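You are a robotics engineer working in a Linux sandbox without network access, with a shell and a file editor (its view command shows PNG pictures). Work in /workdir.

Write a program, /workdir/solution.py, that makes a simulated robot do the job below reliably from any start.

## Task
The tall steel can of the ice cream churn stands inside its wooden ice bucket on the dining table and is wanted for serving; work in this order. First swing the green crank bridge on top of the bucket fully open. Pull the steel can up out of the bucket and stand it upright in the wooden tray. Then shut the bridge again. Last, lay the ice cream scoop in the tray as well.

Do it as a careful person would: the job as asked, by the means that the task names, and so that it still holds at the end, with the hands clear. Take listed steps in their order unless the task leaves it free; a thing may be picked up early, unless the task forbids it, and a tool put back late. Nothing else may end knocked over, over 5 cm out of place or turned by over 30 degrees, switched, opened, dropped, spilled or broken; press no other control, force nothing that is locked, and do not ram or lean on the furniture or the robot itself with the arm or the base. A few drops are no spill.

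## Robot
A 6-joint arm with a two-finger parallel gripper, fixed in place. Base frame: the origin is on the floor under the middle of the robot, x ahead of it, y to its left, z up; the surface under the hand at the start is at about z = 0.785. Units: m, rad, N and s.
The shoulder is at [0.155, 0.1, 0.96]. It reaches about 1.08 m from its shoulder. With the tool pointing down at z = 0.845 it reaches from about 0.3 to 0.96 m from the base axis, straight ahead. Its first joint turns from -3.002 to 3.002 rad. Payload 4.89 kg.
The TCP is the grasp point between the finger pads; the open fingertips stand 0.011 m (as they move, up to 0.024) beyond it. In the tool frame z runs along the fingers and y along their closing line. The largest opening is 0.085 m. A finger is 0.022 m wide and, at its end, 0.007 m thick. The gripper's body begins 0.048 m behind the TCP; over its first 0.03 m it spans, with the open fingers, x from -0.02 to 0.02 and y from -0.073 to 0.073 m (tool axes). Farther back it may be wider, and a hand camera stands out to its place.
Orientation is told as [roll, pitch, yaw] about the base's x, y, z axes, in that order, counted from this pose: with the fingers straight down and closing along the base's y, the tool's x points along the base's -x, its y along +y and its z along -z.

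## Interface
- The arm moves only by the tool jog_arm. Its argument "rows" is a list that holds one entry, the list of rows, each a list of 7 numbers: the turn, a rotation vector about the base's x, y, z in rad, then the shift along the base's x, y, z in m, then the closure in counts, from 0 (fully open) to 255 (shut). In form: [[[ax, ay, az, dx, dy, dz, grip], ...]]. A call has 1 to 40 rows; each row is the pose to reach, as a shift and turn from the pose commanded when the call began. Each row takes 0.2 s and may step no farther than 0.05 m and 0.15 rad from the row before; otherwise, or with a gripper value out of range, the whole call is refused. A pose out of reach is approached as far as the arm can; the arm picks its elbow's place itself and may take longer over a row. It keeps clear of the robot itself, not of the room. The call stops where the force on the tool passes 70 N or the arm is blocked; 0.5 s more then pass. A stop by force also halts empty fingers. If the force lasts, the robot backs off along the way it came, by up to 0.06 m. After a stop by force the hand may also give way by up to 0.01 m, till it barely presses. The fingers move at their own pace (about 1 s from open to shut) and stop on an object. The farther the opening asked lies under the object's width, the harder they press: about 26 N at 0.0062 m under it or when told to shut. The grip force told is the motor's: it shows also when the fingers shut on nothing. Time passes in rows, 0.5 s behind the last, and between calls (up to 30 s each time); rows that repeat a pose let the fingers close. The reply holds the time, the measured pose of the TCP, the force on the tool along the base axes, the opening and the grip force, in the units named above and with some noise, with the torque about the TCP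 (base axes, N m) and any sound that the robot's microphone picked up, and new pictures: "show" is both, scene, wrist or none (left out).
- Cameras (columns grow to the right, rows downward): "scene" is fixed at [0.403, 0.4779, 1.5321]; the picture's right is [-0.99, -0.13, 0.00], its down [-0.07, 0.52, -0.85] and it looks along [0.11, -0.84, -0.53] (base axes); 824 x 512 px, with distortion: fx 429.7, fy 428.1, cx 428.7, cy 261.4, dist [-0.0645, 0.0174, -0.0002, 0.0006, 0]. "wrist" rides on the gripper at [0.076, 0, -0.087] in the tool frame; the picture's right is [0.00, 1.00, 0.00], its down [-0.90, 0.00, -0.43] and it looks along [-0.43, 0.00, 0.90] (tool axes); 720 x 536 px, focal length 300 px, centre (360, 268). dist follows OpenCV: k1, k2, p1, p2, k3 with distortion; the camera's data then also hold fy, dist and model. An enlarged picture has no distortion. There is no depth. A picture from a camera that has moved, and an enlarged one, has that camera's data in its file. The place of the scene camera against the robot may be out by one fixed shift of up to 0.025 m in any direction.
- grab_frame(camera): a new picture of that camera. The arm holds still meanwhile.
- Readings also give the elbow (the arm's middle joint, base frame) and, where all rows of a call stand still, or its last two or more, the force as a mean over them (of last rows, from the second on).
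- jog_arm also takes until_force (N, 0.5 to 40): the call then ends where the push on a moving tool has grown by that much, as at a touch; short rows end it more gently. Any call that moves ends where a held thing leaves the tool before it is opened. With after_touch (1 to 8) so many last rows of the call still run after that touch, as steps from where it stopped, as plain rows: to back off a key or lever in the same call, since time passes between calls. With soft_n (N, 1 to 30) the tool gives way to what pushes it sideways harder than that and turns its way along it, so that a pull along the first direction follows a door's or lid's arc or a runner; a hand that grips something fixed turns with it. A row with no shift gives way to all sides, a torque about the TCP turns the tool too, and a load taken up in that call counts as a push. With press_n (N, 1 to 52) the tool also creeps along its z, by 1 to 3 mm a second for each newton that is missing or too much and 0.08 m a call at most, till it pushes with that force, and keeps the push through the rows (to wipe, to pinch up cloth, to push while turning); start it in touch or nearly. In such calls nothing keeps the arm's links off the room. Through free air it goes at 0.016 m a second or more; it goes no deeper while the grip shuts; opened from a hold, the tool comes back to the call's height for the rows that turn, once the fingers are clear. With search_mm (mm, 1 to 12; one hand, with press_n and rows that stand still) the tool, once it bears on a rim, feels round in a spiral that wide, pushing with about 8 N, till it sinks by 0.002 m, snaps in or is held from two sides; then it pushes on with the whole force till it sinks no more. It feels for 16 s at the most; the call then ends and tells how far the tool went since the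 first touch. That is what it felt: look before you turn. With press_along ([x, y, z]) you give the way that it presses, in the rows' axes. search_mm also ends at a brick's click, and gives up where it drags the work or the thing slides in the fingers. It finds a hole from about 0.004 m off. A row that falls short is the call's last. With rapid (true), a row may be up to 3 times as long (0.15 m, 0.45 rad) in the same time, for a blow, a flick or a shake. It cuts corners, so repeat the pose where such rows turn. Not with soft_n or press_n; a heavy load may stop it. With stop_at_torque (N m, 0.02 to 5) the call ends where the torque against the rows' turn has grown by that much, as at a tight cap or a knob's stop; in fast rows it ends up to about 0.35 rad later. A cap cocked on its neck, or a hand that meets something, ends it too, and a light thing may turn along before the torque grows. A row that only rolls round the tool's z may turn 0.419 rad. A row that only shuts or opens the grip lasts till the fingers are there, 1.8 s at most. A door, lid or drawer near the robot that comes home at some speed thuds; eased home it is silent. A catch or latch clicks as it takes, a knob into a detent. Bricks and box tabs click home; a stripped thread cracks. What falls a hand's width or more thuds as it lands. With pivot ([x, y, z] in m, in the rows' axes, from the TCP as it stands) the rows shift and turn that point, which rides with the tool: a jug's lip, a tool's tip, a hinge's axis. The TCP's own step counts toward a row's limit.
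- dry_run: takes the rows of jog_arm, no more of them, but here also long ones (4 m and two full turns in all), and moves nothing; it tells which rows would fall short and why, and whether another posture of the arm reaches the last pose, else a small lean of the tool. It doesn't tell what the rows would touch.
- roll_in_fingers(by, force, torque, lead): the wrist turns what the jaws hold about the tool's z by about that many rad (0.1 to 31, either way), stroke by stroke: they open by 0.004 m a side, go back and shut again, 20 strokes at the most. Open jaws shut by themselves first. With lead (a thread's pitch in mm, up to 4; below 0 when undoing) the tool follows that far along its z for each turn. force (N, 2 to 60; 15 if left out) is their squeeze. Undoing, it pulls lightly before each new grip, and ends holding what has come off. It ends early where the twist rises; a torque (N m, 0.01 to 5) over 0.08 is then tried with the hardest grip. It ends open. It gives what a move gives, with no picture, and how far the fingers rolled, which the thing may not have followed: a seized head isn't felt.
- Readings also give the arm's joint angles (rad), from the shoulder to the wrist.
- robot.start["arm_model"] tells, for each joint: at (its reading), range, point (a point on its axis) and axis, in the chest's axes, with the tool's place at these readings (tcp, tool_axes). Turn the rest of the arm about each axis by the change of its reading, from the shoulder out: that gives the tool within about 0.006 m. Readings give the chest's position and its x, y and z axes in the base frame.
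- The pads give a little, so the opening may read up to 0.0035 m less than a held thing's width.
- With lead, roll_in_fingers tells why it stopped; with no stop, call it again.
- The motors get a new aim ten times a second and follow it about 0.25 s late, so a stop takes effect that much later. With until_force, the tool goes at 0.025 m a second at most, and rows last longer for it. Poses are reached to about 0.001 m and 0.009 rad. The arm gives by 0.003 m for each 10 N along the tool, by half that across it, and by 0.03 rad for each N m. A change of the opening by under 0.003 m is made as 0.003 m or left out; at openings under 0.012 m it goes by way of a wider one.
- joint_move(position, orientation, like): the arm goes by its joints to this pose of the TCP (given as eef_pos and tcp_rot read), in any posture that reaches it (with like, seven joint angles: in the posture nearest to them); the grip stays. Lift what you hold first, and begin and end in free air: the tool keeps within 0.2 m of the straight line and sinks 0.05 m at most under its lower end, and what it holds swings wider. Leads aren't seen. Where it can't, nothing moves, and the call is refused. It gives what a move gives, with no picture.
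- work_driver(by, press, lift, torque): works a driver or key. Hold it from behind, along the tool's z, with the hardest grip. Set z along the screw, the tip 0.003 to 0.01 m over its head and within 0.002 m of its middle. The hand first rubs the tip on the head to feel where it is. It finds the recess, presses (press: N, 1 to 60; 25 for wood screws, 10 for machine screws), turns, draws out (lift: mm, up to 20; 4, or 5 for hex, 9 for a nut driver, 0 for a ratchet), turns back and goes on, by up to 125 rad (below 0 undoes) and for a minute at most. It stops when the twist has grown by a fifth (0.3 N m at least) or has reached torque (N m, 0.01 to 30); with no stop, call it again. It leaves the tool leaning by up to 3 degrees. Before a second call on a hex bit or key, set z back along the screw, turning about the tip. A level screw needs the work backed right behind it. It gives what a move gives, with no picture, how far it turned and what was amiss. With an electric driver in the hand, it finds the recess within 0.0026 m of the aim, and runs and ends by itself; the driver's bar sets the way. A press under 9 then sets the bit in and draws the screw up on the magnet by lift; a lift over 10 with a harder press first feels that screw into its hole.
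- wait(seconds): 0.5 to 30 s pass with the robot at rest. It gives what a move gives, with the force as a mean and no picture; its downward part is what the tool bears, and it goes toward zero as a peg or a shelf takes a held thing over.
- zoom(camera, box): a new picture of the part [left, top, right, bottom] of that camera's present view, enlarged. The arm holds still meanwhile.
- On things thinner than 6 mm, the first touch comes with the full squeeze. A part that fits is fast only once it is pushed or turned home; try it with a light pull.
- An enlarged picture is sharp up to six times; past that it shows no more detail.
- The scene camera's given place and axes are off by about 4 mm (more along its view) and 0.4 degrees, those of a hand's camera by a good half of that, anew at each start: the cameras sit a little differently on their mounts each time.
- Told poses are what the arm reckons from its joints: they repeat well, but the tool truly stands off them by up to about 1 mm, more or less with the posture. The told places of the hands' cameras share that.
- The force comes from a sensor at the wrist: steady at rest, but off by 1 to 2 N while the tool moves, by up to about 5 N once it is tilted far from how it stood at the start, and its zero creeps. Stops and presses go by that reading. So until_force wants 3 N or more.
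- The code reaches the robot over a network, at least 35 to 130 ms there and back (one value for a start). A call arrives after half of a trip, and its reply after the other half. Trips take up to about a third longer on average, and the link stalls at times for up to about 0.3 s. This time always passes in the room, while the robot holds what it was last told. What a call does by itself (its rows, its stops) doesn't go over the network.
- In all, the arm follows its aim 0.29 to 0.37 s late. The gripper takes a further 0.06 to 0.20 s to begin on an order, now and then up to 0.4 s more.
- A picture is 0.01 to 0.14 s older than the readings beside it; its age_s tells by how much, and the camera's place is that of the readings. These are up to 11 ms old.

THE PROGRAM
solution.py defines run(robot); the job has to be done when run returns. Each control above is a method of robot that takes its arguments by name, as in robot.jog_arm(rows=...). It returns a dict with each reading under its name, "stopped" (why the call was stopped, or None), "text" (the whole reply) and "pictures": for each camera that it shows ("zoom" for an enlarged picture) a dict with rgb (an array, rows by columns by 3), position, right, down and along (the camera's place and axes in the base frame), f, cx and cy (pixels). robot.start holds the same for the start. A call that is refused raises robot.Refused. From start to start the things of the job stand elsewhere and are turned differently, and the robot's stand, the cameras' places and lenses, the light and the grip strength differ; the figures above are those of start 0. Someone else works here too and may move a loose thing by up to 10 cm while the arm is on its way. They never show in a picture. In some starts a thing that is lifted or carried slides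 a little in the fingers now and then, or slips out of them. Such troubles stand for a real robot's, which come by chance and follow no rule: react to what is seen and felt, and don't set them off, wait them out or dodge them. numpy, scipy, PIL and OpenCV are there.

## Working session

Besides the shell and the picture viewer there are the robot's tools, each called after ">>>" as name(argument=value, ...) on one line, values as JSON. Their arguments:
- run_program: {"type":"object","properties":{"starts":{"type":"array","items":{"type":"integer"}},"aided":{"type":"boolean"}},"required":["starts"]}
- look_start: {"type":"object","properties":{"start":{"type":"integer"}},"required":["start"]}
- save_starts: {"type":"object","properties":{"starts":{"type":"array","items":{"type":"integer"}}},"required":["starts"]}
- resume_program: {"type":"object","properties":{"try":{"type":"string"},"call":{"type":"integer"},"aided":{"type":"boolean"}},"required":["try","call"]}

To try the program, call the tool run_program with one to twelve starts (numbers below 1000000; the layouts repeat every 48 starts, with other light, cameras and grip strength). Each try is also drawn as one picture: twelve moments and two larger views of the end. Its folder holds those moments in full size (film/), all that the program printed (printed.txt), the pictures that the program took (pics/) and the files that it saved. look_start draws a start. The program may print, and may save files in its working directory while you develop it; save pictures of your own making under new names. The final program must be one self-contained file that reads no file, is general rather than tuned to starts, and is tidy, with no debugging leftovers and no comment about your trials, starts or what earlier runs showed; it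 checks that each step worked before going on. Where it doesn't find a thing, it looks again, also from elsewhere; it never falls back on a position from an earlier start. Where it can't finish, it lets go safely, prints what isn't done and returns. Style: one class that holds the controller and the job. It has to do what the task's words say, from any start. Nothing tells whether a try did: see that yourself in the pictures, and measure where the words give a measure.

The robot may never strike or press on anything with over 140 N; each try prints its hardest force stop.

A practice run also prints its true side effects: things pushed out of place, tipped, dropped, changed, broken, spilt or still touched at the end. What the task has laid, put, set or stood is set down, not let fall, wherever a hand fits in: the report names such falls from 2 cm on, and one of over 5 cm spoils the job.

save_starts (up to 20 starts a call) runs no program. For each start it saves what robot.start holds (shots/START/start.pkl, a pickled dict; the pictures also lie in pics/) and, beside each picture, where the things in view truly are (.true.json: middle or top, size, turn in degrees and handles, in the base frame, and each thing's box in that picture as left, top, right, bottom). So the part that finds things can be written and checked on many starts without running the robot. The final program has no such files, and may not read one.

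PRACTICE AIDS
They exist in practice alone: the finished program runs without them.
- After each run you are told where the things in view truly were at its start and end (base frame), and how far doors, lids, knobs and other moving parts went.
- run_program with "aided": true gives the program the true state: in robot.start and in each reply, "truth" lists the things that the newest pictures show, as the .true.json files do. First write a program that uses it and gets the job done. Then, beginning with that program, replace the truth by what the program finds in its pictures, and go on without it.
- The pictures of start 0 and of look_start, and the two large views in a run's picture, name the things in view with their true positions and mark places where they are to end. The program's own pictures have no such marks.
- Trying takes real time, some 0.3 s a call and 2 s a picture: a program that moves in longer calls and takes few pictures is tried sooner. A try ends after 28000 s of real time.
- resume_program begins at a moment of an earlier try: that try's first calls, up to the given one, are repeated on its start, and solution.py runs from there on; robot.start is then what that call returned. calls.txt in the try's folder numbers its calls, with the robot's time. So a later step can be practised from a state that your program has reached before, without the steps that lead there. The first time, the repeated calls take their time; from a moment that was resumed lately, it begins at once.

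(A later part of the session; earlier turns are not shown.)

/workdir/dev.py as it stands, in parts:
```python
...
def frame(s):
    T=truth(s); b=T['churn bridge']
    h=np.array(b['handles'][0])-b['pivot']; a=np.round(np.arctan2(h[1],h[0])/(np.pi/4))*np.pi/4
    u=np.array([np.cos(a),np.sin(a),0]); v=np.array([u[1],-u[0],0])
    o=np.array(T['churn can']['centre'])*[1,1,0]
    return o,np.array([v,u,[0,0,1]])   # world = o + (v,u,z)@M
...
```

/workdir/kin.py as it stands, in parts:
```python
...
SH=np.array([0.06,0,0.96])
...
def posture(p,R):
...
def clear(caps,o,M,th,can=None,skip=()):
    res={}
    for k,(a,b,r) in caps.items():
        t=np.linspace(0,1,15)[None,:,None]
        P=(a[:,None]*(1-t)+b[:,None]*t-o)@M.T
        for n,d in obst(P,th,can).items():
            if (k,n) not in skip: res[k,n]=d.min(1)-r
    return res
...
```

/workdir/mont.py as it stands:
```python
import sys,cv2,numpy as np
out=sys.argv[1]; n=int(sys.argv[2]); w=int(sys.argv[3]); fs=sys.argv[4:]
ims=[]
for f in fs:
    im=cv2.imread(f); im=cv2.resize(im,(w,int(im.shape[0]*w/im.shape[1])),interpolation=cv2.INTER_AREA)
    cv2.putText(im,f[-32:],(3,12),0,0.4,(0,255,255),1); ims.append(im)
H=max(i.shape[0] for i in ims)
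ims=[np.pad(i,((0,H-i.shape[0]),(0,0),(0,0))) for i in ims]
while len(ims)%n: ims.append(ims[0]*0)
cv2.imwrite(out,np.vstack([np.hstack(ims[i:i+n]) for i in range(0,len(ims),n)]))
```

```bash
cd /workdir; cat > exp_base.py <<'E'
import numpy as np, pickle
from scipy.spatial.transform import Rotation as Rot
R0=np.diag([-1.,1.,-1.]); Z=np.array([0,0,1.])
np.set_printoptions(precision=4,suppress=True,linewidth=200)
def unit(a): return a/np.linalg.norm(a)
def tool(z,x):
    z=unit(z); x=unit(x-z*(x@z)); return np.stack([x,np.cross(z,x),z],1)
class A:
    def __init__(s,robot):
        s.robot=robot; s.r=robot.start; s.sync(); s.g=0
    def sync(s):
        s.p=np.array(s.r['eef_pos']); s.R=Rot.from_euler('xyz',s.r['tcp_rot']).as_matrix()@R0
    def go(s,poses,g=None,step=0.03,turn=0.1,hold=2,tag='',**kw):
        if g is not None: s.g=g
        L=[];p0,Ra=s.p,s.R
        for p,R in poses:
            rv=Rot.from_matrix(R@Ra.T).as_rotvec(); d=p-p0
            n=int(max(np.linalg.norm(rv)/turn,np.linalg.norm(d)/step))+1
            L+=[(p0+d*k/n,Rot.from_rotvec(rv*k/n).as_matrix()@Ra) for k in range(1,n+1)]
            p0,Ra=p,R
        L+=[L[-1]]*hold
        while L:
            c,L=L[:40],L[40:]
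            rows=[[*Rot.from_matrix(R@s.R.T).as_rotvec(),*(p-s.p),s.g] for p,R in c]
            s.r=r=s.robot.jog_arm(rows=[rows],**kw)
            s.p,s.R=c[-1]
            print(tag,'t',r['time_s'],'err',np.array(r['eef_pos'])-s.p,'F',r.get('mean force',r['contact_force']),'T',r['ft_torque'],'w',r['gripper_width'],r['grasp_force'],r['stopped'],[l for l in r['text'].split('\n') if 'sound' in l or 'reach' in l or 'heard' in l])
            if r['stopped'] or 'out of reach' in r['text']:
                print(r['text']); s.sync(); break
        return s.r
    def grip(s,g,**kw): return s.go([(s.p,s.R)],g,hold=3,tag='grip',**kw)
def cnt(w): return int(round(255*(1-w/0.085)))
E
cat exp_base.py > solution.py; cat >> solution.py <<'E'
def run(robot):
    T={t['name']:t for t in robot.start['truth']}
    a=A(robot)
    b=T['churn bridge']; pv=np.array(b['pivot']); v=unit(np.array(b['axis'])); u=np.cross(Z,v)
    c=pv+0.14*u
    def lean(al): return tool(-np.cos(al)*Z-np.sin(al)*u,np.sin(al)*Z-np.cos(al)*u)
    def arc(th,r=0.274): return pv+r*(np.cos(th)*u+np.sin(th)*Z)
    al=lambda th:np.radians(58)-th*40/105
    R=lean(al(0))
    a.go([(c+0.25*Z+0.2*u,lean(0.5)),(arc(0)-0.07*R[:,2],R)],cnt(0.065),show='both')
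    a.go([(arc(0),R)],step=0.01,show='both')
    a.grip(255,show='both')
    for d in (2,5,10,20,30,45,60,75,90,100,103,105,106):
        th=np.radians(d)
        prev=getattr(a,'th',0); a.th=th
        r=a.go([(arc(t),lean(al(t))) for t in np.linspace(prev,th,int((th-prev)/0.05)+2)[1:]],tag=str(d),show='both' if d in(45,90,105) else 'none')
        F=np.array(r['mean force']); dd=np.cos(th)*u+np.sin(th)*Z
        print('   Ft %.1f Fr %.1f Fv %.1f'%(F@np.cross(v,dd),F@dd,F@v),'Tv',np.array(r['ft_torque'])@v,[t['now'] for t in r.get('truth',[]) if 'now' in t])
    a.grip(cnt(0.065),show='both')
    a.go([(a.p+0.05*Z+0.05*u,a.R)],show='both')
    a.go([(c+0.25*Z+0.08*u,lean(0.44))])
    a.go([(c+0.08*Z+0.03*u,lean(0.44))],show='both')
    robot.zoom(camera='wrist',box=[240,180,480,360])
    a.go([(c+0.06*Z+0.03*u-0.07*v,lean(0.44))],show='wrist')
    a.go([(c+0.06*Z+0.1*u,lean(1.0))],show='wrist')
    print(a.r['truth'])
E
```

```text
(no output)
```

>>> run_program(starts=[0], aided=true)

```text
start 0: the program ran to its end; ended at 49 s after 23 calls; force stops 0; side effects: none; picture: runs/007_start0/film.png
truly, at the start (base frame, m): churn bridge middle [0.43, -0.299, 0.998], turned to -0.0 degrees (shut 0.0, open 105.0); churn can middle [0.43, -0.3, 0.876], turned 180.0 degrees; wooden tray top [0.79, -0.5, 0.794], turned 180.0 degrees; ice cream scoop middle [0.654, -0.017, 0.798], turned 136.0 degrees; churn crank middle [0.43, -0.244, 1.076], turned to 0.0 degrees (shut 0.0, open 360.0)
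truly, at the end (base frame, m): churn bridge middle [0.431, -0.501, 1.128], turned to 104.9 degrees (shut 0.0, open 105.0); churn can middle [0.43, -0.32, 0.876], turned -180.0 degrees; wooden tray top [0.79, -0.5, 0.794], turned 180.0 degrees; ice cream scoop middle [0.654, -0.017, 0.798], turned 136.0 degrees; churn dasher middle [0.43, -0.32, 0.867], turned to -0.0 degrees (shut 0.0, open 360.0); ice cream churn middle [0.43, -0.325, 0.885], turned -180.0 degrees; clay water jug middle [0.47, 0.02, 0.87], turned -90.0 degrees
truly, parts that move: churn bridge turns from 0 (shut) to 105 (open) degrees: -0 at the start, -0 to 105 on the way, 104.9 at the end; churn crank turns from 0 (shut) to 360 (open) degrees: 0 at the start, 0 to 0 on the way, -0 at the end; churn dasher turns from 0 (shut) to 360 (open) degrees: -0 at the start, -0 to -0 on the way, -0 at the end
   -0.0002 -0.0025] F [-2.09, 2.6, -11.97] T [0.08, -0.24, 0.39] w 0.04 25.8 None []
   Ft -2.6 Fr -12.0 Fv -2.1 Tv 0.08 [93.2, -0.0, -0.0]
100 t 30.6 err [ 0.0005  0.0013 -0.0022] F [-0.53, 4.85, -18.28] T [0.19, -0.03, -0.14] w 0.04 25.4 None []
   Ft -1.6 Fr -18.8 Fv -0.5 Tv 0.19 [102.3, -0.0, -0.0]
103 t 32.1 err [ 0.0009  0.0013 -0.0012] F [-0.33, 5.45, -16.3] T [0.26, -0.23, -0.05] w 0.04 25.3 None []
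   Ft -1.6 Fr -17.1 Fv -0.3 Tv 0.26 [104.4, -0.0, -0.0]
105 t 33.4 err [0.0007 0.0014 0.0006] F [-0.28, 7.01, -13.45] T [0.1, 0.13, -0.05] w 0.04 25.7 None []
   Ft -3.3 Fr -14.8 Fv -0.3 Tv 0.1 [105.0, -0.0, -0.0]
106 t 34.8 err [0.0009 0.0023 0.0018] F [-0.57, 8.57, -10.69] T [0.09, -0.08, -0.02] w 0.04 26.1 None []
   Ft -5.3 Fr -12.6 Fv -0.6 Tv 0.09 [105.0, -0.0, -0.0]
grip t 37.6 err [0.0009 0.0025 0.002 ] F [-0.5, 0.41, -2.09] T [-0.07, -0.06, 0.0] w 0.0655 0.0 None []
 t 39.3 err [-0.0001  0.0005  0.0001] F [-0.54, 0.62, -0.28] T [-0.06, -0.03, -0.05] w 0.0655 0.1 None []
 t 42.3 err [-0.0002  0.0006  0.0006] F [-0.74, 0.27, -0.57] T [-0.01, -0.09, -0.03] w 0.0655 0.0 None []
 t 44.7 err [0.0002 0.     0.0003] F [-0.3, 0.09, -0.28] T [-0.06, -0.04, -0.03] w 0.0655 0.1 None []
 t 46.5 err [0.     0.0005 0.0002] F [-0.88, 0.21, -0.42] T [-0.06, -0.05, -0.04] w 0.0655 0.1 None []
 t 48.8 err [ 0.0002 -0.0003  0.0001] F [-1.05, 0.21, 0.25] T [-0.09, -0.14, 0.03] w 0.0655 0.1 None []
[{'name': 'churn bridge', 'centre': [0.431, -0.501, 1.128], 'handles': [[0.431, -0.533, 1.266]], 'moves': 'turns', 'axis': [1.0, 0.01, 0.0], 'pivot': [0.431, -0.46, 0.993], 'now': 104.9, 'shut_open': [0.0, 105.0]}, {'name': 'churn can', 'centre': [0.43, -0.32, 0.876], 'size': [0.1, 0.1, 0.165], 'yaw': -180.0, 'tilt': 0, 'foot_top_z': [0.794, 0.959]}, {'name': 'wooden tray', 'top': [0.79, -0.5, 0.794], 'size': [0.33, 0.24], 'yaw': 180.0}, {'name': 'ice cream scoop', 'centre': [0.654, -0.017, 0.798], 'size': [0.19, 0.048, 0.026], 'yaw': 136.0, 'tilt': 0, 'foot_top_z': [0.785, 0.811], 'handles': [[0.684, -0.047, 0.798]]}, {'name': 'churn dasher', 'centre': [0.43, -0.32, 0.867], 'moves': 'turns', 'axis': [0.0, 0.0, -1.0], 'pivot': [0.43, -0.32, 0.984], 'now': -0.0, 'shut_open': [0.0, 360.0]}, {'name':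 'ice cream churn', 'centre': [0.43, -0.325, 0.885], 'size': [0.27, 0.281, 0.2], 'yaw': -180.0, 'tilt': 0, 'foot_top_z': [0.785, 0.985]}, {'name': 'clay water jug', 'centre': [0.47, 0.02, 0.87], 'size': [0.165, 0.123, 0.17], 'yaw': -90.0, 'tilt': 0, 'foot_top_z': [0.785, 0.955]}]
```

```bash
cd /workdir; head -32 runs/007_start0/printed.txt | cut -c1-200; ls runs/007_start0/pics | grep png | tr '\n' ' '
```

```text
 t 6.1 err [-0.0003  0.0001  0.0003] F [-0.68, -0.26, 0.17] T [-0.03, -0.07, -0.06] w 0.0652 0.0 None []
 t 8.7 err [0.0001 0.0003 0.0006] F [-0.95, -0.11, -0.04] T [-0.07, -0.09, 0.0] w 0.0652 0.1 None []
grip t 10.9 err [0.     0.0023 0.0037] F [-2.63, 4.59, 6.94] T [-0.08, 0.3, -0.56] w 0.04 26.0 None []
2 t 12.2 err [ 0.      0.0024 -0.001 ] F [-2.95, 6.29, -4.55] T [0.03, -0.35, 0.0] w 0.04 25.6 None []
   Ft -4.8 Fr 6.1 Fv -3.0 Tv 0.03 [1.0, -0.0]
5 t 13.8 err [0.0002 0.0023 0.    ] F [-3.22, 5.43, -4.49] T [0.07, -0.17, 0.35] w 0.04 25.6 None []
   Ft -4.9 Fr 5.0 Fv -3.2 Tv 0.07 [4.3, -0.0]
10 t 15.3 err [ 0.0002  0.0027 -0.0004] F [-2.58, 6.09, -3.8] T [0.05, -0.11, -0.11] w 0.04 25.6 None []
   Ft -4.8 Fr 5.3 Fv -2.6 Tv 0.05 [9.4, -0.0]
20 t 17.3 err [0.0001 0.0025 0.0003] F [-1.66, 7.45, -2.42] T [0.02, 0.02, 0.13] w 0.04 26.0 None []
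   Ft -4.8 Fr 6.2 Fv -1.7 Tv 0.02 [20.0, -0.0]
30 t 19.2 err [0.0002 0.0022 0.0011] F [-1.29, 5.85, -1.73] T [-0.02, -0.06, -0.37] w 0.04 25.5 None []
   Ft -4.4 Fr 4.2 Fv -1.3 Tv -0.02 [30.5, -0.0]
45 t 21.5 err [-0.0001  0.0016  0.0009] F [-1.51, 4.0, -0.83] T [-0.02, -0.37, 0.42] w 0.04 25.4 None []
   Ft -3.4 Fr 2.2 Fv -1.5 Tv -0.02 [46.2, -0.0, -0.0]
60 t 23.9 err [ 0.      0.0012 -0.0001] F [-1.99, 3.17, -1.8] T [-0.04, -0.34, 0.42] w 0.04 25.9 None []
   Ft -3.6 Fr 0.0 Fv -2.0 Tv -0.04 [61.8, -0.0, -0.0]
75 t 26.2 err [-0.0002  0.0003 -0.001 ] F [-1.31, 1.7, -4.39] T [0.03, -0.42, 0.06] w 0.04 25.8 None []
   Ft -2.8 Fr -3.8 Fv -1.3 Tv 0.03 [77.5, -0.0, -0.0]
90 t 28.6 err [ 0.     -0.0002 -0.0025] F [-2.09, 2.6, -11.97] T [0.08, -0.24, 0.39] w 0.04 25.8 None []
   Ft -2.6 Fr -12.0 Fv -2.1 Tv 0.08 [93.2, -0.0, -0.0]
100 t 30.6 err [ 0.0005  0.0013 -0.0022] F [-0.53, 4.85, -18.28] T [0.19, -0.03, -0.14] w 0.04 25.4 None []
   Ft -1.6 Fr -18.8 Fv -0.5 Tv 0.19 [102.3, -0.0, -0.0]
103 t 32.1 err [ 0.0009  0.0013 -0.0012] F [-0.33, 5.45, -16.3] T [0.26, -0.23, -0.05] w 0.04 25.3 None []
   Ft -1.6 Fr -17.1 Fv -0.3 Tv 0.26 [104.4, -0.0, -0.0]
105 t 33.4 err [0.0007 0.0014 0.0006] F [-0.28, 7.01, -13.45] T [0.1, 0.13, -0.05] w 0.04 25.7 None []
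   Ft -3.3 Fr -14.8 Fv -0.3 Tv 0.1 [105.0, -0.0, -0.0]
106 t 34.8 err [0.0009 0.0023 0.0018] F [-0.57, 8.57, -10.69] T [0.09, -0.08, -0.02] w 0.04 26.1 None []
   Ft -5.3 Fr -12.6 Fv -0.6 Tv 0.09 [105.0, -0.0, -0.0]
grip t 37.6 err [0.0009 0.0025 0.002 ] F [-0.5, 0.41, -2.09] T [-0.07, -0.06, 0.0] w 0.0655 0.0 None []
 t 39.3 err [-0.0001  0.0005  0.0001] F [-0.54, 0.62, -0.28] T [-0.06, -0.03, -0.05] w 0.0655 0.1 None []
 t 42.3 err [-0.0002  0.0006  0.0006] F [-0.74, 0.27, -0.57] T [-0.01, -0.09, -0.03] w 0.0655 0.0 None []
000_scene.png 000_wrist.png 001_scene.png 001_wrist.png 002_scene.png 002_wrist.png 003_scene.png 003_wrist.png 010_scene.png 010_wrist.png 013_scene.png 013_wrist.png 016_scene.png 016_wrist.png 018_scene.png 018_wrist.png 019_scene.png 019_wrist.png 021_scene.png 021_wrist.png 022_zoom.png 023_wrist.png 024_wrist.png 
```

View /workdir/runs/007_start0/film.png

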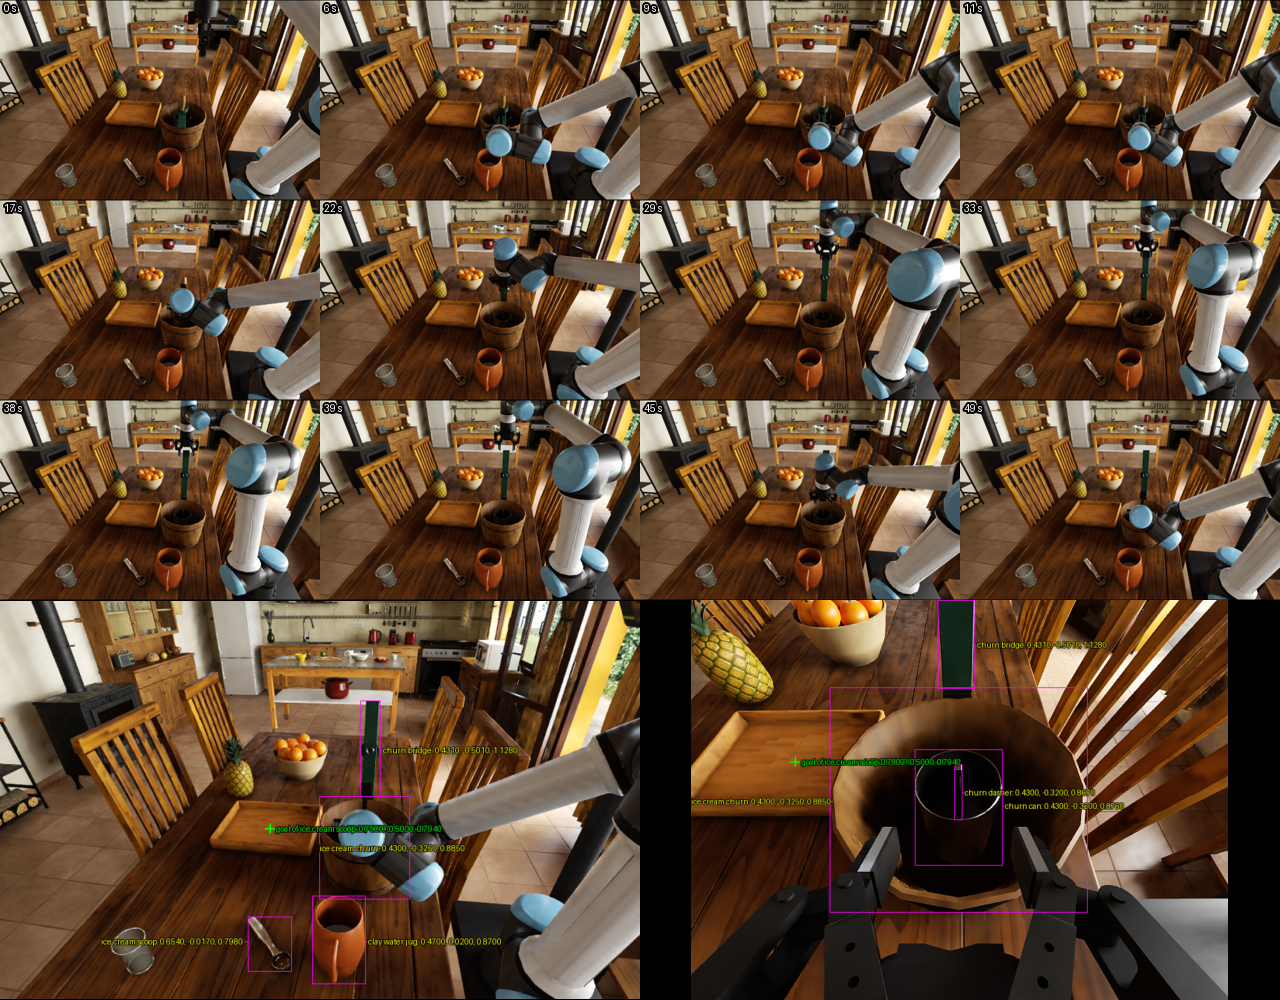

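```bash
cd /workdir; P=runs/007_start0/pics; python3 mont.py m1.png 3 620 $P/001_wrist.png $P/002_wrist.png $P/003_wrist.png $P/010_wrist.png $P/013_wrist.png $P/016_wrist.png $P/018_wrist.png $P/021_wrist.png $P/022_zoom.png; python3 - <<'E'
import cv2,numpy as np
P='runs/007_start0/pics/'
ims=[cv2.resize(cv2.imread(P+n+'_scene.png')[130:420,380:560],None,fx=1.7,fy=1.7,interpolation=cv2.INTER_CUBIC) for n in ('000','003','010','013','016','018')]
cv2.imwrite('m2.png',np.hstack(ims))
E
```

```text
(no output)
```

View /workdir/m1.png

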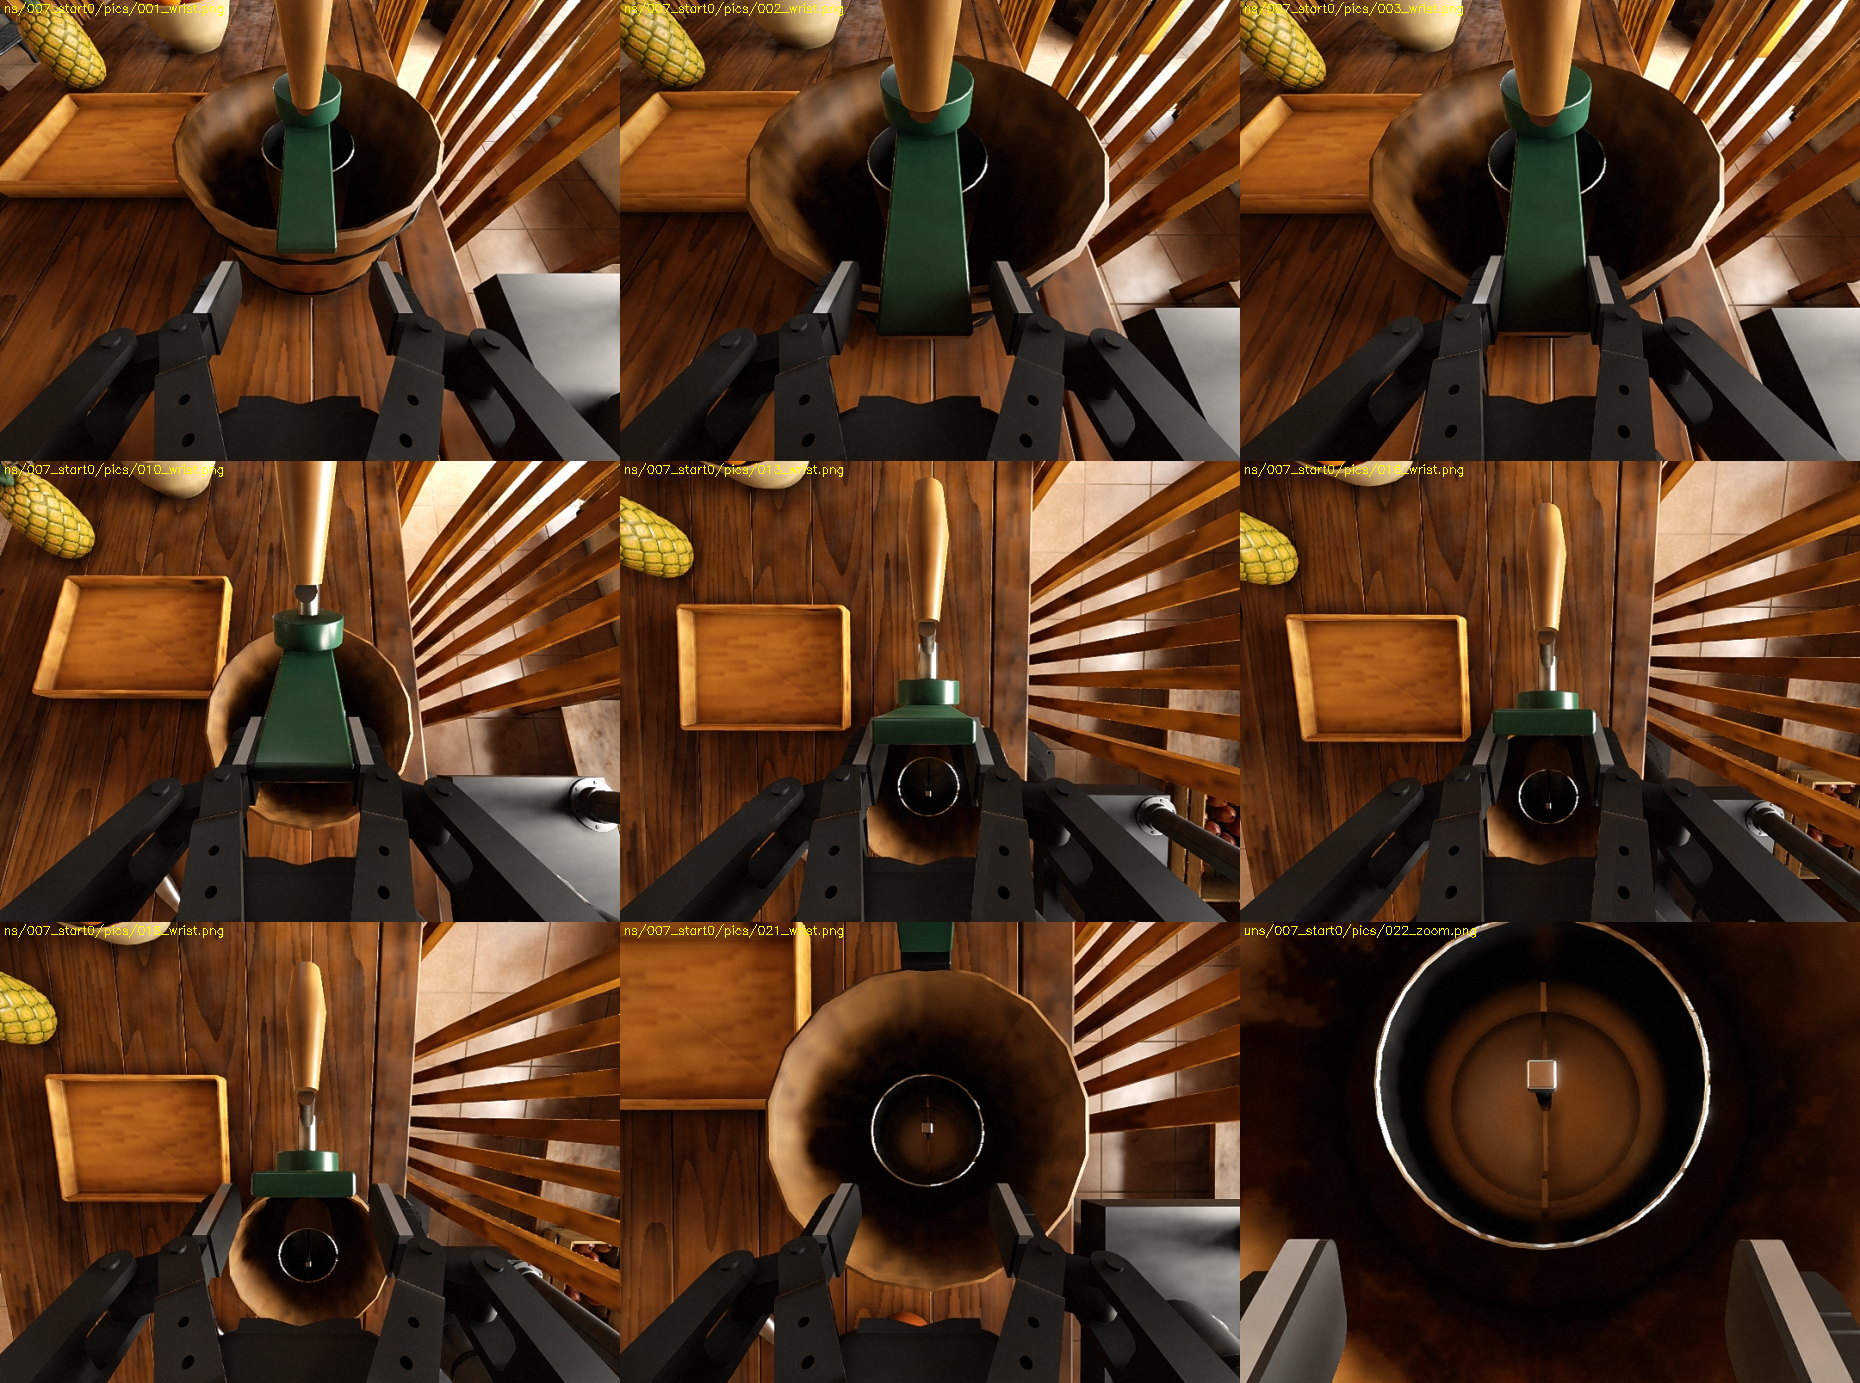

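View /workdir/m2.png

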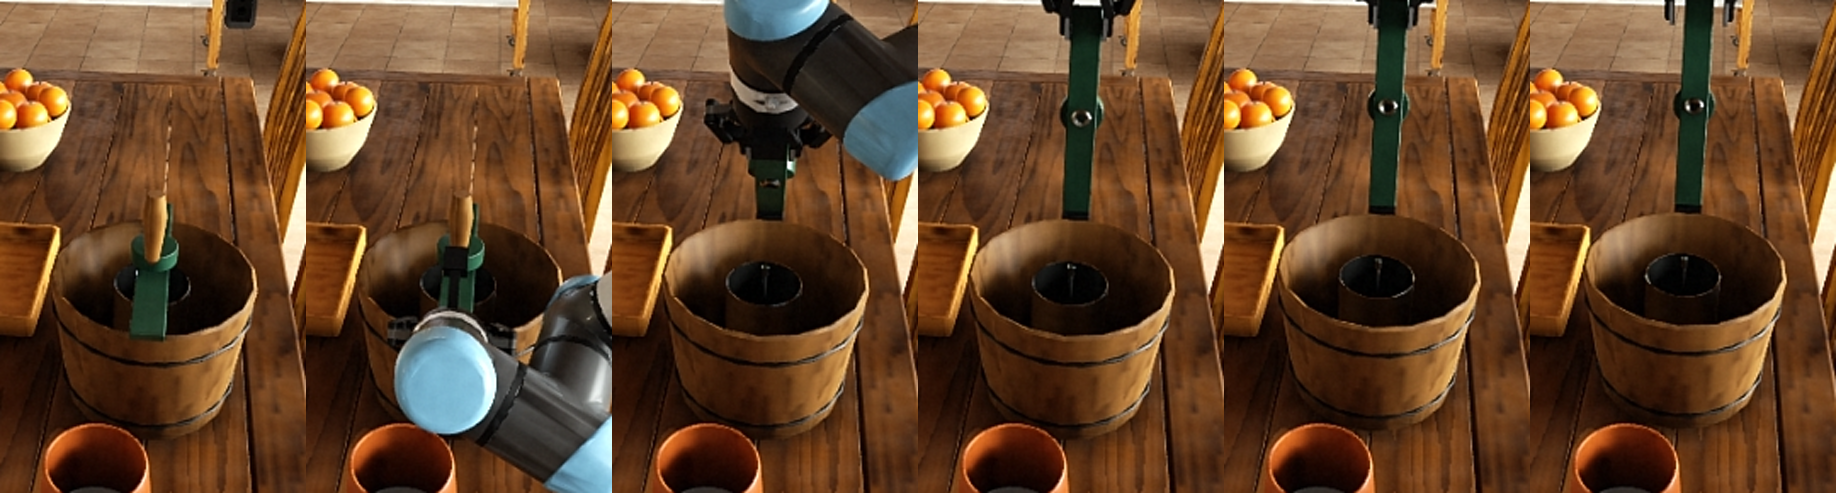

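```bash
cd /workdir; cat > feas.py <<'E'
from kin import *
from dev import frame,truth
seen=set()
for s in range(48):
    o,M=frame(s); key=tuple(np.round(o,2))
    if key in seen: continue
    seen.add(key); v,u,_=M
    print('==',s,np.round(M@(SH-o),2))
    for phi,t0,t1 in ((58,0,72),(62,0,72),(66,0,72),(110,72,106),(120,72,106)):
        worst=(9,None); Q=[];sl=[]
        for th in np.radians(np.linspace(t0,t1,15)):
            al=np.radians(phi)-th
            p=o+0.993*Z-0.14*u+0.285*(np.cos(th)*u+np.sin(th)*Z)
            R=tool(-np.cos(al)*Z-np.sin(al)*u,(np.sin(al)*Z-np.cos(al)*u))
            q,slack,caps=posture(p,R); Q.append(q[0]); sl.append(slack[0])
            c=clear(caps,o,M,th,skip=[('knuckle','bar'),('knuckle','bucket')]); k=min(c,key=lambda k:c[k][0])
            if c[k][0]<worst[0]: worst=(round(float(c[k][0]),3),k,round(np.degrees(th)))
        Q=np.array(Q)
        print(phi,'slack %.3f'%min(sl),worst,Q.min(0).round(1),Q.max(0).round(1))
E
python3 feas.py
cat exp_base.py > solution.py; cat >> solution.py <<'E'
def run(robot):
    T={t['name']:t for t in robot.start['truth']}
    a=A(robot); rad=np.radians
    def look(show='both'):
        for t in a.r.get('truth',[]): T[t['name']]=t
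        print('   TRUE',[(t['name'][6:],t.get('pivot',t.get('centre')),t.get('now',t.get('tilt')),t.get('yaw')) for t in a.r.get('truth',[]) if t['name'] in('churn bridge','churn can','churn dasher')])
    b=T['churn bridge']; pv=np.array(b['pivot']); v=unit(np.array(b['axis'])); u=np.cross(Z,v)
    c=pv+0.14*u
    def lean(al): return tool(-np.cos(al)*Z-np.sin(al)*u,np.sin(al)*Z-np.cos(al)*u)
    def hold(th,phi,r=0.285,h=0.003,back=0):
        th=rad(th); R=lean(rad(phi)-th)
        return pv+r*(np.cos(th)*u+np.sin(th)*Z)+h*(np.cos(th)*Z-np.sin(th)*u)-back*R[:,2],R
    def stroke(ds,phi,h):
        for d0,d in zip(ds,ds[1:]):
            th=rad(d)
            r=a.go([hold(t,phi,h=h) for t in np.linspace(d0,d,int(abs(d-d0)/3)+2)[1:]],tag=str(d),show='wrist' if d==ds[-1] else 'none')
            F=np.array(r['mean force']); dd=np.cos(th)*u+np.sin(th)*Z
            print('   Ft %.1f Fr %.1f Fv %.1f'%(F@np.cross(v,dd),F@dd,F@v),'Tv %.2f'%(np.array(r['ft_torque'])@v))
        look()
    a.go([(c+0.25*Z+0.2*u,lean(0.5)),hold(0,60,back=0.07)],cnt(0.06))
    a.go([hold(0,60)],step=0.01)
    a.grip(255,show='wrist')
    stroke([0,3,20,45,72],60,0.003)
    a.grip(cnt(0.06))
    a.go([hold(72,115,h=0)],show='wrist'); look()
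    a.grip(255)
    stroke([72,90,100,103,105,106.5],115,0)
    a.grip(cnt(0.06))
    a.go([(a.p+0.04*Z+0.06*u,a.R)])
    a.go([(c+0.2*Z+0.05*u,lean(0.44)),(c+0.08*Z+0.03*u,lean(0.44))],cnt(0.026),show='wrist'); look()
    can=np.array(T['churn can']['centre']); can[2]=0.959
    gam=rad([0,15,30][int(round(can[1]/-0.05))%3]); print('gamma',gam)
    R=lean(gam); p=can-0.049*v-0.008*Z
    a.go([(p+0.07*Z,R)],show='wrist')
    a.go([(p,R)],step=0.008,show='wrist')
    a.grip(255,show='wrist'); look()
    a.go([(p+0.01*Z,R)],step=0.005)
    a.go([(p+0.04*Z,R)],step=0.005,show='wrist'); look()
    a.go([(p+0.23*Z,R)],step=0.02,show='both'); look()
    tr=np.array(T['wooden tray']['top']); goal=tr-0.09*v+0.05*u; goal[2]=0.959
    Y=Rot.from_rotvec(Z*rad(-45)*np.cross(v,u)[2]).as_matrix()
    p2=goal+Y@(p-can); R2=Y@R
    a.go([(p2+0.23*Z,R2)],show='both'); look()
    a.go([(p2+0.015*Z,R2)],show='both'); look()
    a.go([(p2-0.015*Z,R2)],step=0.003,until_force=5,show='both'); look()
    a.grip(cnt(0.026),show='both'); look()
    a.go([(a.p+0.08*Z,R2)],step=0.01,show='both'); look()
    a.go([(c+0.25*Z+0.1*u+0.1*v,lean(0.44))],cnt(0.06),show='both'); look()
    b=T['churn bridge']; pv=np.array(b['pivot']); v=unit(np.array(b['axis'])); u=np.cross(Z,v)
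    p,R=hold(105,115,h=0)
    a.go([(p+0.04*Z+0.06*u,R),(p,R)])
    a.grip(255)
    stroke([105,100,90,72],115,0)
    a.grip(cnt(0.06))
    a.go([hold(72,60)],show='wrist'); look()
    a.grip(255)
    stroke([72,45,20,5,2,0,-1],60,0.003)
    a.grip(cnt(0.06))
    a.go([hold(0,60,back=0.07)],show='wrist'); look()
    sc=T['ice cream scoop']; s=np.array(sc['centre']); y=rad(sc['yaw']); d=np.array([np.cos(y),np.sin(y),0])
    a.go([(c+0.2*Z+0.25*u,lean(0.44)),(s+0.25*Z+0.03*u,lean(0.44))],0,show='wrist')
    a.go([(s+0.14*Z+0.03*u,lean(0.44))],0,show='wrist')
    robot.zoom(camera='wrist',box=[210,156,510,380])
    a.go([(s+0.2*Z+0.15*u,lean(0.6))],0,show='wrist')
    robot.zoom(camera='wrist',box=[210,80,510,304])
E
```

```text
== 0 [-0.37  0.3   0.96]
58 slack 0.105 (0.047, ('w3', 'bar'), 72) [-1.1 -0.3  1.   1.   1.5 -2.7] [-0.2  0.2  2.4  2.8  2.5 -2. ]
62 slack 0.116 (0.041, ('w3', 'jug'), 0) [-1.1 -0.3  1.1  1.1  1.5 -2.6] [-0.2  0.1  2.4  2.9  2.6 -2. ]
66 slack 0.127 (0.035, ('w3', 'jug'), 0) [-1.1 -0.3  1.1  1.1  1.5 -2.6] [-0.2  0.1  2.5  3.   2.7 -2. ]
110 slack 0.073 (0.048, ('w3', 'bar'), 72) [-1.2 -0.2  0.9  1.3  1.6 -2.7] [-0.8  0.3  1.7  2.   2.  -2.5]
120 slack 0.111 (0.047, ('w3', 'bar'), 72) [-1.1 -0.2  1.1  1.5  1.7 -2.7] [-0.8  0.2  1.8  2.3  2.1 -2.5]
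== 1 [-0.37  0.25  0.96]
58 slack 0.128 (0.047, ('w3', 'bar'), 72) [-1.  -0.3  1.1  1.   1.4 -2.6] [-0.1  0.1  2.4  2.5  2.6 -1.7]
62 slack 0.138 (0.041, ('w3', 'jug'), 0) [-1.  -0.3  1.2  1.1  1.5 -2.6] [-0.1  0.   2.4  2.5  2.6 -1.7]
66 slack 0.148 (0.035, ('w3', 'jug'), 0) [-1.  -0.3  1.2  1.1  1.5 -2.6] [-0.   0.   2.4  2.6  2.7 -1.7]
110 slack 0.101 (0.048, ('w3', 'bar'), 72) [-1.1 -0.2  1.   1.3  1.6 -2.7] [-0.7  0.2  1.7  2.   2.  -2.4]
120 slack 0.137 (0.047, ('w3', 'bar'), 72) [-1.1 -0.3  1.2  1.5  1.7 -2.7] [-0.7  0.1  1.8  2.2  2.2 -2.4]
== 2 [-0.42  0.3   0.96]
58 slack 0.084 (0.047, ('w3', 'bar'), 72) [-1.  -0.2  0.9  1.   1.4 -2.6] [-0.2  0.3  2.3  2.7  2.6 -1.9]
62 slack 0.094 (0.041, ('w3', 'jug'), 0) [-1.  -0.2  1.   1.1  1.5 -2.6] [-0.2  0.2  2.3  2.8  2.6 -1.9]
66 slack 0.105 (0.035, ('w3', 'jug'), 0) [-1.  -0.2  1.   1.1  1.5 -2.5] [-0.2  0.2  2.3  2.9  2.7 -1.9]
110 slack 0.051 (0.048, ('w3', 'bar'), 72) [-1.1 -0.1  0.7  1.2  1.6 -2.7] [-0.7  0.4  1.6  2.   2.  -2.4]
120 slack 0.088 (0.047, ('w3', 'bar'), 72) [-1.  -0.1  0.9  1.5  1.7 -2.6] [-0.7  0.3  1.7  2.2  2.2 -2.5]
== 3 [-0.37  0.35  0.96]
58 slack 0.080 (0.047, ('w3', 'bar'), 72) [-1.1 -0.3  0.9  1.   1.5 -2.7] [-0.4  0.3  2.4  3.   2.5 -2.2]
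62 slack 0.092 (0.041, ('w3', 'jug'), 0) [-1.1 -0.3  1.   1.   1.5 -2.7] [-0.3  0.2  2.5  3.1  2.6 -2.2]
66 slack 0.104 (0.035, ('w3', 'jug'), 0) [-1.1 -0.3  1.   1.1  1.5 -2.7] [-0.3  0.2  2.5  3.3  2.6 -2.2]
110 slack 0.044 (0.048, ('w3', 'bar'), 72) [-1.2 -0.1  0.7  1.2  1.6 -2.8] [-0.9  0.5  1.6  2.1  2.  -2.6]
120 slack 0.083 (0.047, ('w3', 'bar'), 72) [-1.2 -0.1  0.9  1.5  1.7 -2.7] [-0.9  0.3  1.8  2.3  2.1 -2.6]
== 7 [-0.42  0.25  0.96]
58 slack 0.106 (0.047, ('w3', 'bar'), 72) [-1.  -0.2  1.   1.   1.4 -2.5] [-0.1  0.2  2.3  2.5  2.6 -1.7]
62 slack 0.116 (0.041, ('w3', 'jug'), 0) [-0.9 -0.2  1.1  1.1  1.5 -2.5] [-0.1  0.1  2.3  2.5  2.6 -1.7]
66 slack 0.125 (0.035, ('w3', 'jug'), 0) [-0.9 -0.2  1.1  1.1  1.5 -2.5] [-0.   0.1  2.3  2.5  2.7 -1.7]
110 slack 0.078 (0.048, ('w3', 'bar'), 72) [-1.  -0.1  0.9  1.3  1.6 -2.6] [-0.7  0.3  1.6  1.9  2.1 -2.3]
120 slack 0.113 (0.047, ('w3', 'bar'), 72) [-1.  -0.1  1.1  1.5  1.7 -2.6] [-0.6  0.2  1.7  2.1  2.2 -2.4]
== 11 [-0.59 -0.01  0.96]
58 slack 0.087 (0.047, ('w3', 'bar'), 72) [-1.2  0.2  0.9  1.1  1.3 -2. ] [-0.4  0.6  1.4  1.5  2.5 -1. ]
62 slack 0.089 (0.041, ('w3', 'jug'), 0) [-1.2  0.2  0.9  1.1  1.4 -1.9] [-0.4  0.6  1.4  1.5  2.5 -0.9]
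66 slack 0.091 (0.035, ('w3', 'jug'), 0) [-1.1  0.2  1.   1.2  1.5 -1.9] [-0.4  0.6  1.4  1.5  2.6 -0.8]
110 slack 0.075 (0.048, ('w3', 'bar'), 72) [-1.3  0.2  0.9  1.2  1.6 -2.1] [-0.8  0.3  1.1  1.4  2.2 -1.6]
120 slack 0.093 (0.047, ('w3', 'bar'), 72) [-1.3  0.2  1.   1.4  1.8 -2.1] [-0.8  0.3  1.2  1.5  2.4 -1.6]
== 12 [-0.43  0.29  0.96]
58 slack 0.084 (0.047, ('w3', 'bar'), 72) [ 0.6 -0.2  0.9  1.   1.4 -2.6] [ 1.4  0.3  2.3  2.7  2.6 -1.9]
62 slack 0.094 (0.041, ('w3', 'jug'), 0) [ 0.6 -0.2  1.   1.1  1.5 -2.5] [ 1.4  0.2  2.3  2.7  2.6 -1.9]
66 slack 0.104 (0.035, ('w3', 'jug'), 0) [ 0.6 -0.2  1.   1.1  1.5 -2.5] [ 1.4  0.2  2.3  2.8  2.7 -1.9]
110 slack 0.052 (0.048, ('w3', 'bar'), 72) [ 0.5 -0.1  0.7  1.2  1.6 -2.6] [ 0.9  0.4  1.6  2.   2.1 -2.4]
120 slack 0.088 (0.047, ('w3', 'bar'), 72) [ 0.5 -0.1  0.9  1.5  1.7 -2.6] [ 0.9  0.3  1.7  2.2  2.2 -2.4]
== 34 [-0.59  0.11  0.96]
58 slack 0.063 (0.047, ('w3', 'bar'), 72) [ 0.2  0.2  0.8  1.   1.4 -2.2] [ 1.   0.4  1.6  1.8  2.6 -1.2]
62 slack 0.068 (0.041, ('w3', 'jug'), 0) [ 0.2  0.2  0.8  1.1  1.4 -2.1] [ 1.   0.5  1.6  1.8  2.6 -1.2]
66 slack 0.073 (0.035, ('w3', 'jug'), 0) [ 0.3  0.2  0.9  1.1  1.5 -2.1] [ 1.   0.5  1.6  1.7  2.7 -1.1]
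110 slack 0.043 (0.048, ('w3', 'bar'), 72) [ 0.1  0.2  0.7  1.2  1.6 -2.3] [ 0.5  0.5  1.2  1.6  2.2 -1.9]
120 slack 0.067 (0.047, ('w3', 'bar'), 72) [ 0.1  0.2  0.8  1.4  1.8 -2.2] [ 0.6  0.4  1.3  1.7  2.4 -1.9]
== 37 [-0.42  0.2   0.96]
58 slack 0.127 (0.047, ('w3', 'bar'), 72) [-0.9 -0.2  1.1  1.   1.4 -2.5] [ 0.   0.1  2.2  2.2  2.6 -1.5]
62 slack 0.135 (0.041, ('w3', 'jug'), 0) [-0.9 -0.2  1.2  1.1  1.5 -2.5] [ 0.1  0.1  2.2  2.2  2.6 -1.4]
66 slack 0.143 (0.035, ('w3', 'jug'), 0) [-0.9 -0.2  1.2  1.2  1.5 -2.4] [ 0.1  0.1  2.2  2.2  2.7 -1.4]
110 slack 0.102 (0.048, ('w3', 'bar'), 72) [-1.  -0.2  1.   1.3  1.6 -2.6] [-0.6  0.2  1.6  1.9  2.1 -2.2]
120 slack 0.135 (0.047, ('w3', 'bar'), 72) [-1.  -0.2  1.2  1.5  1.7 -2.5] [-0.5  0.1  1.7  2.   2.3 -2.2]
```

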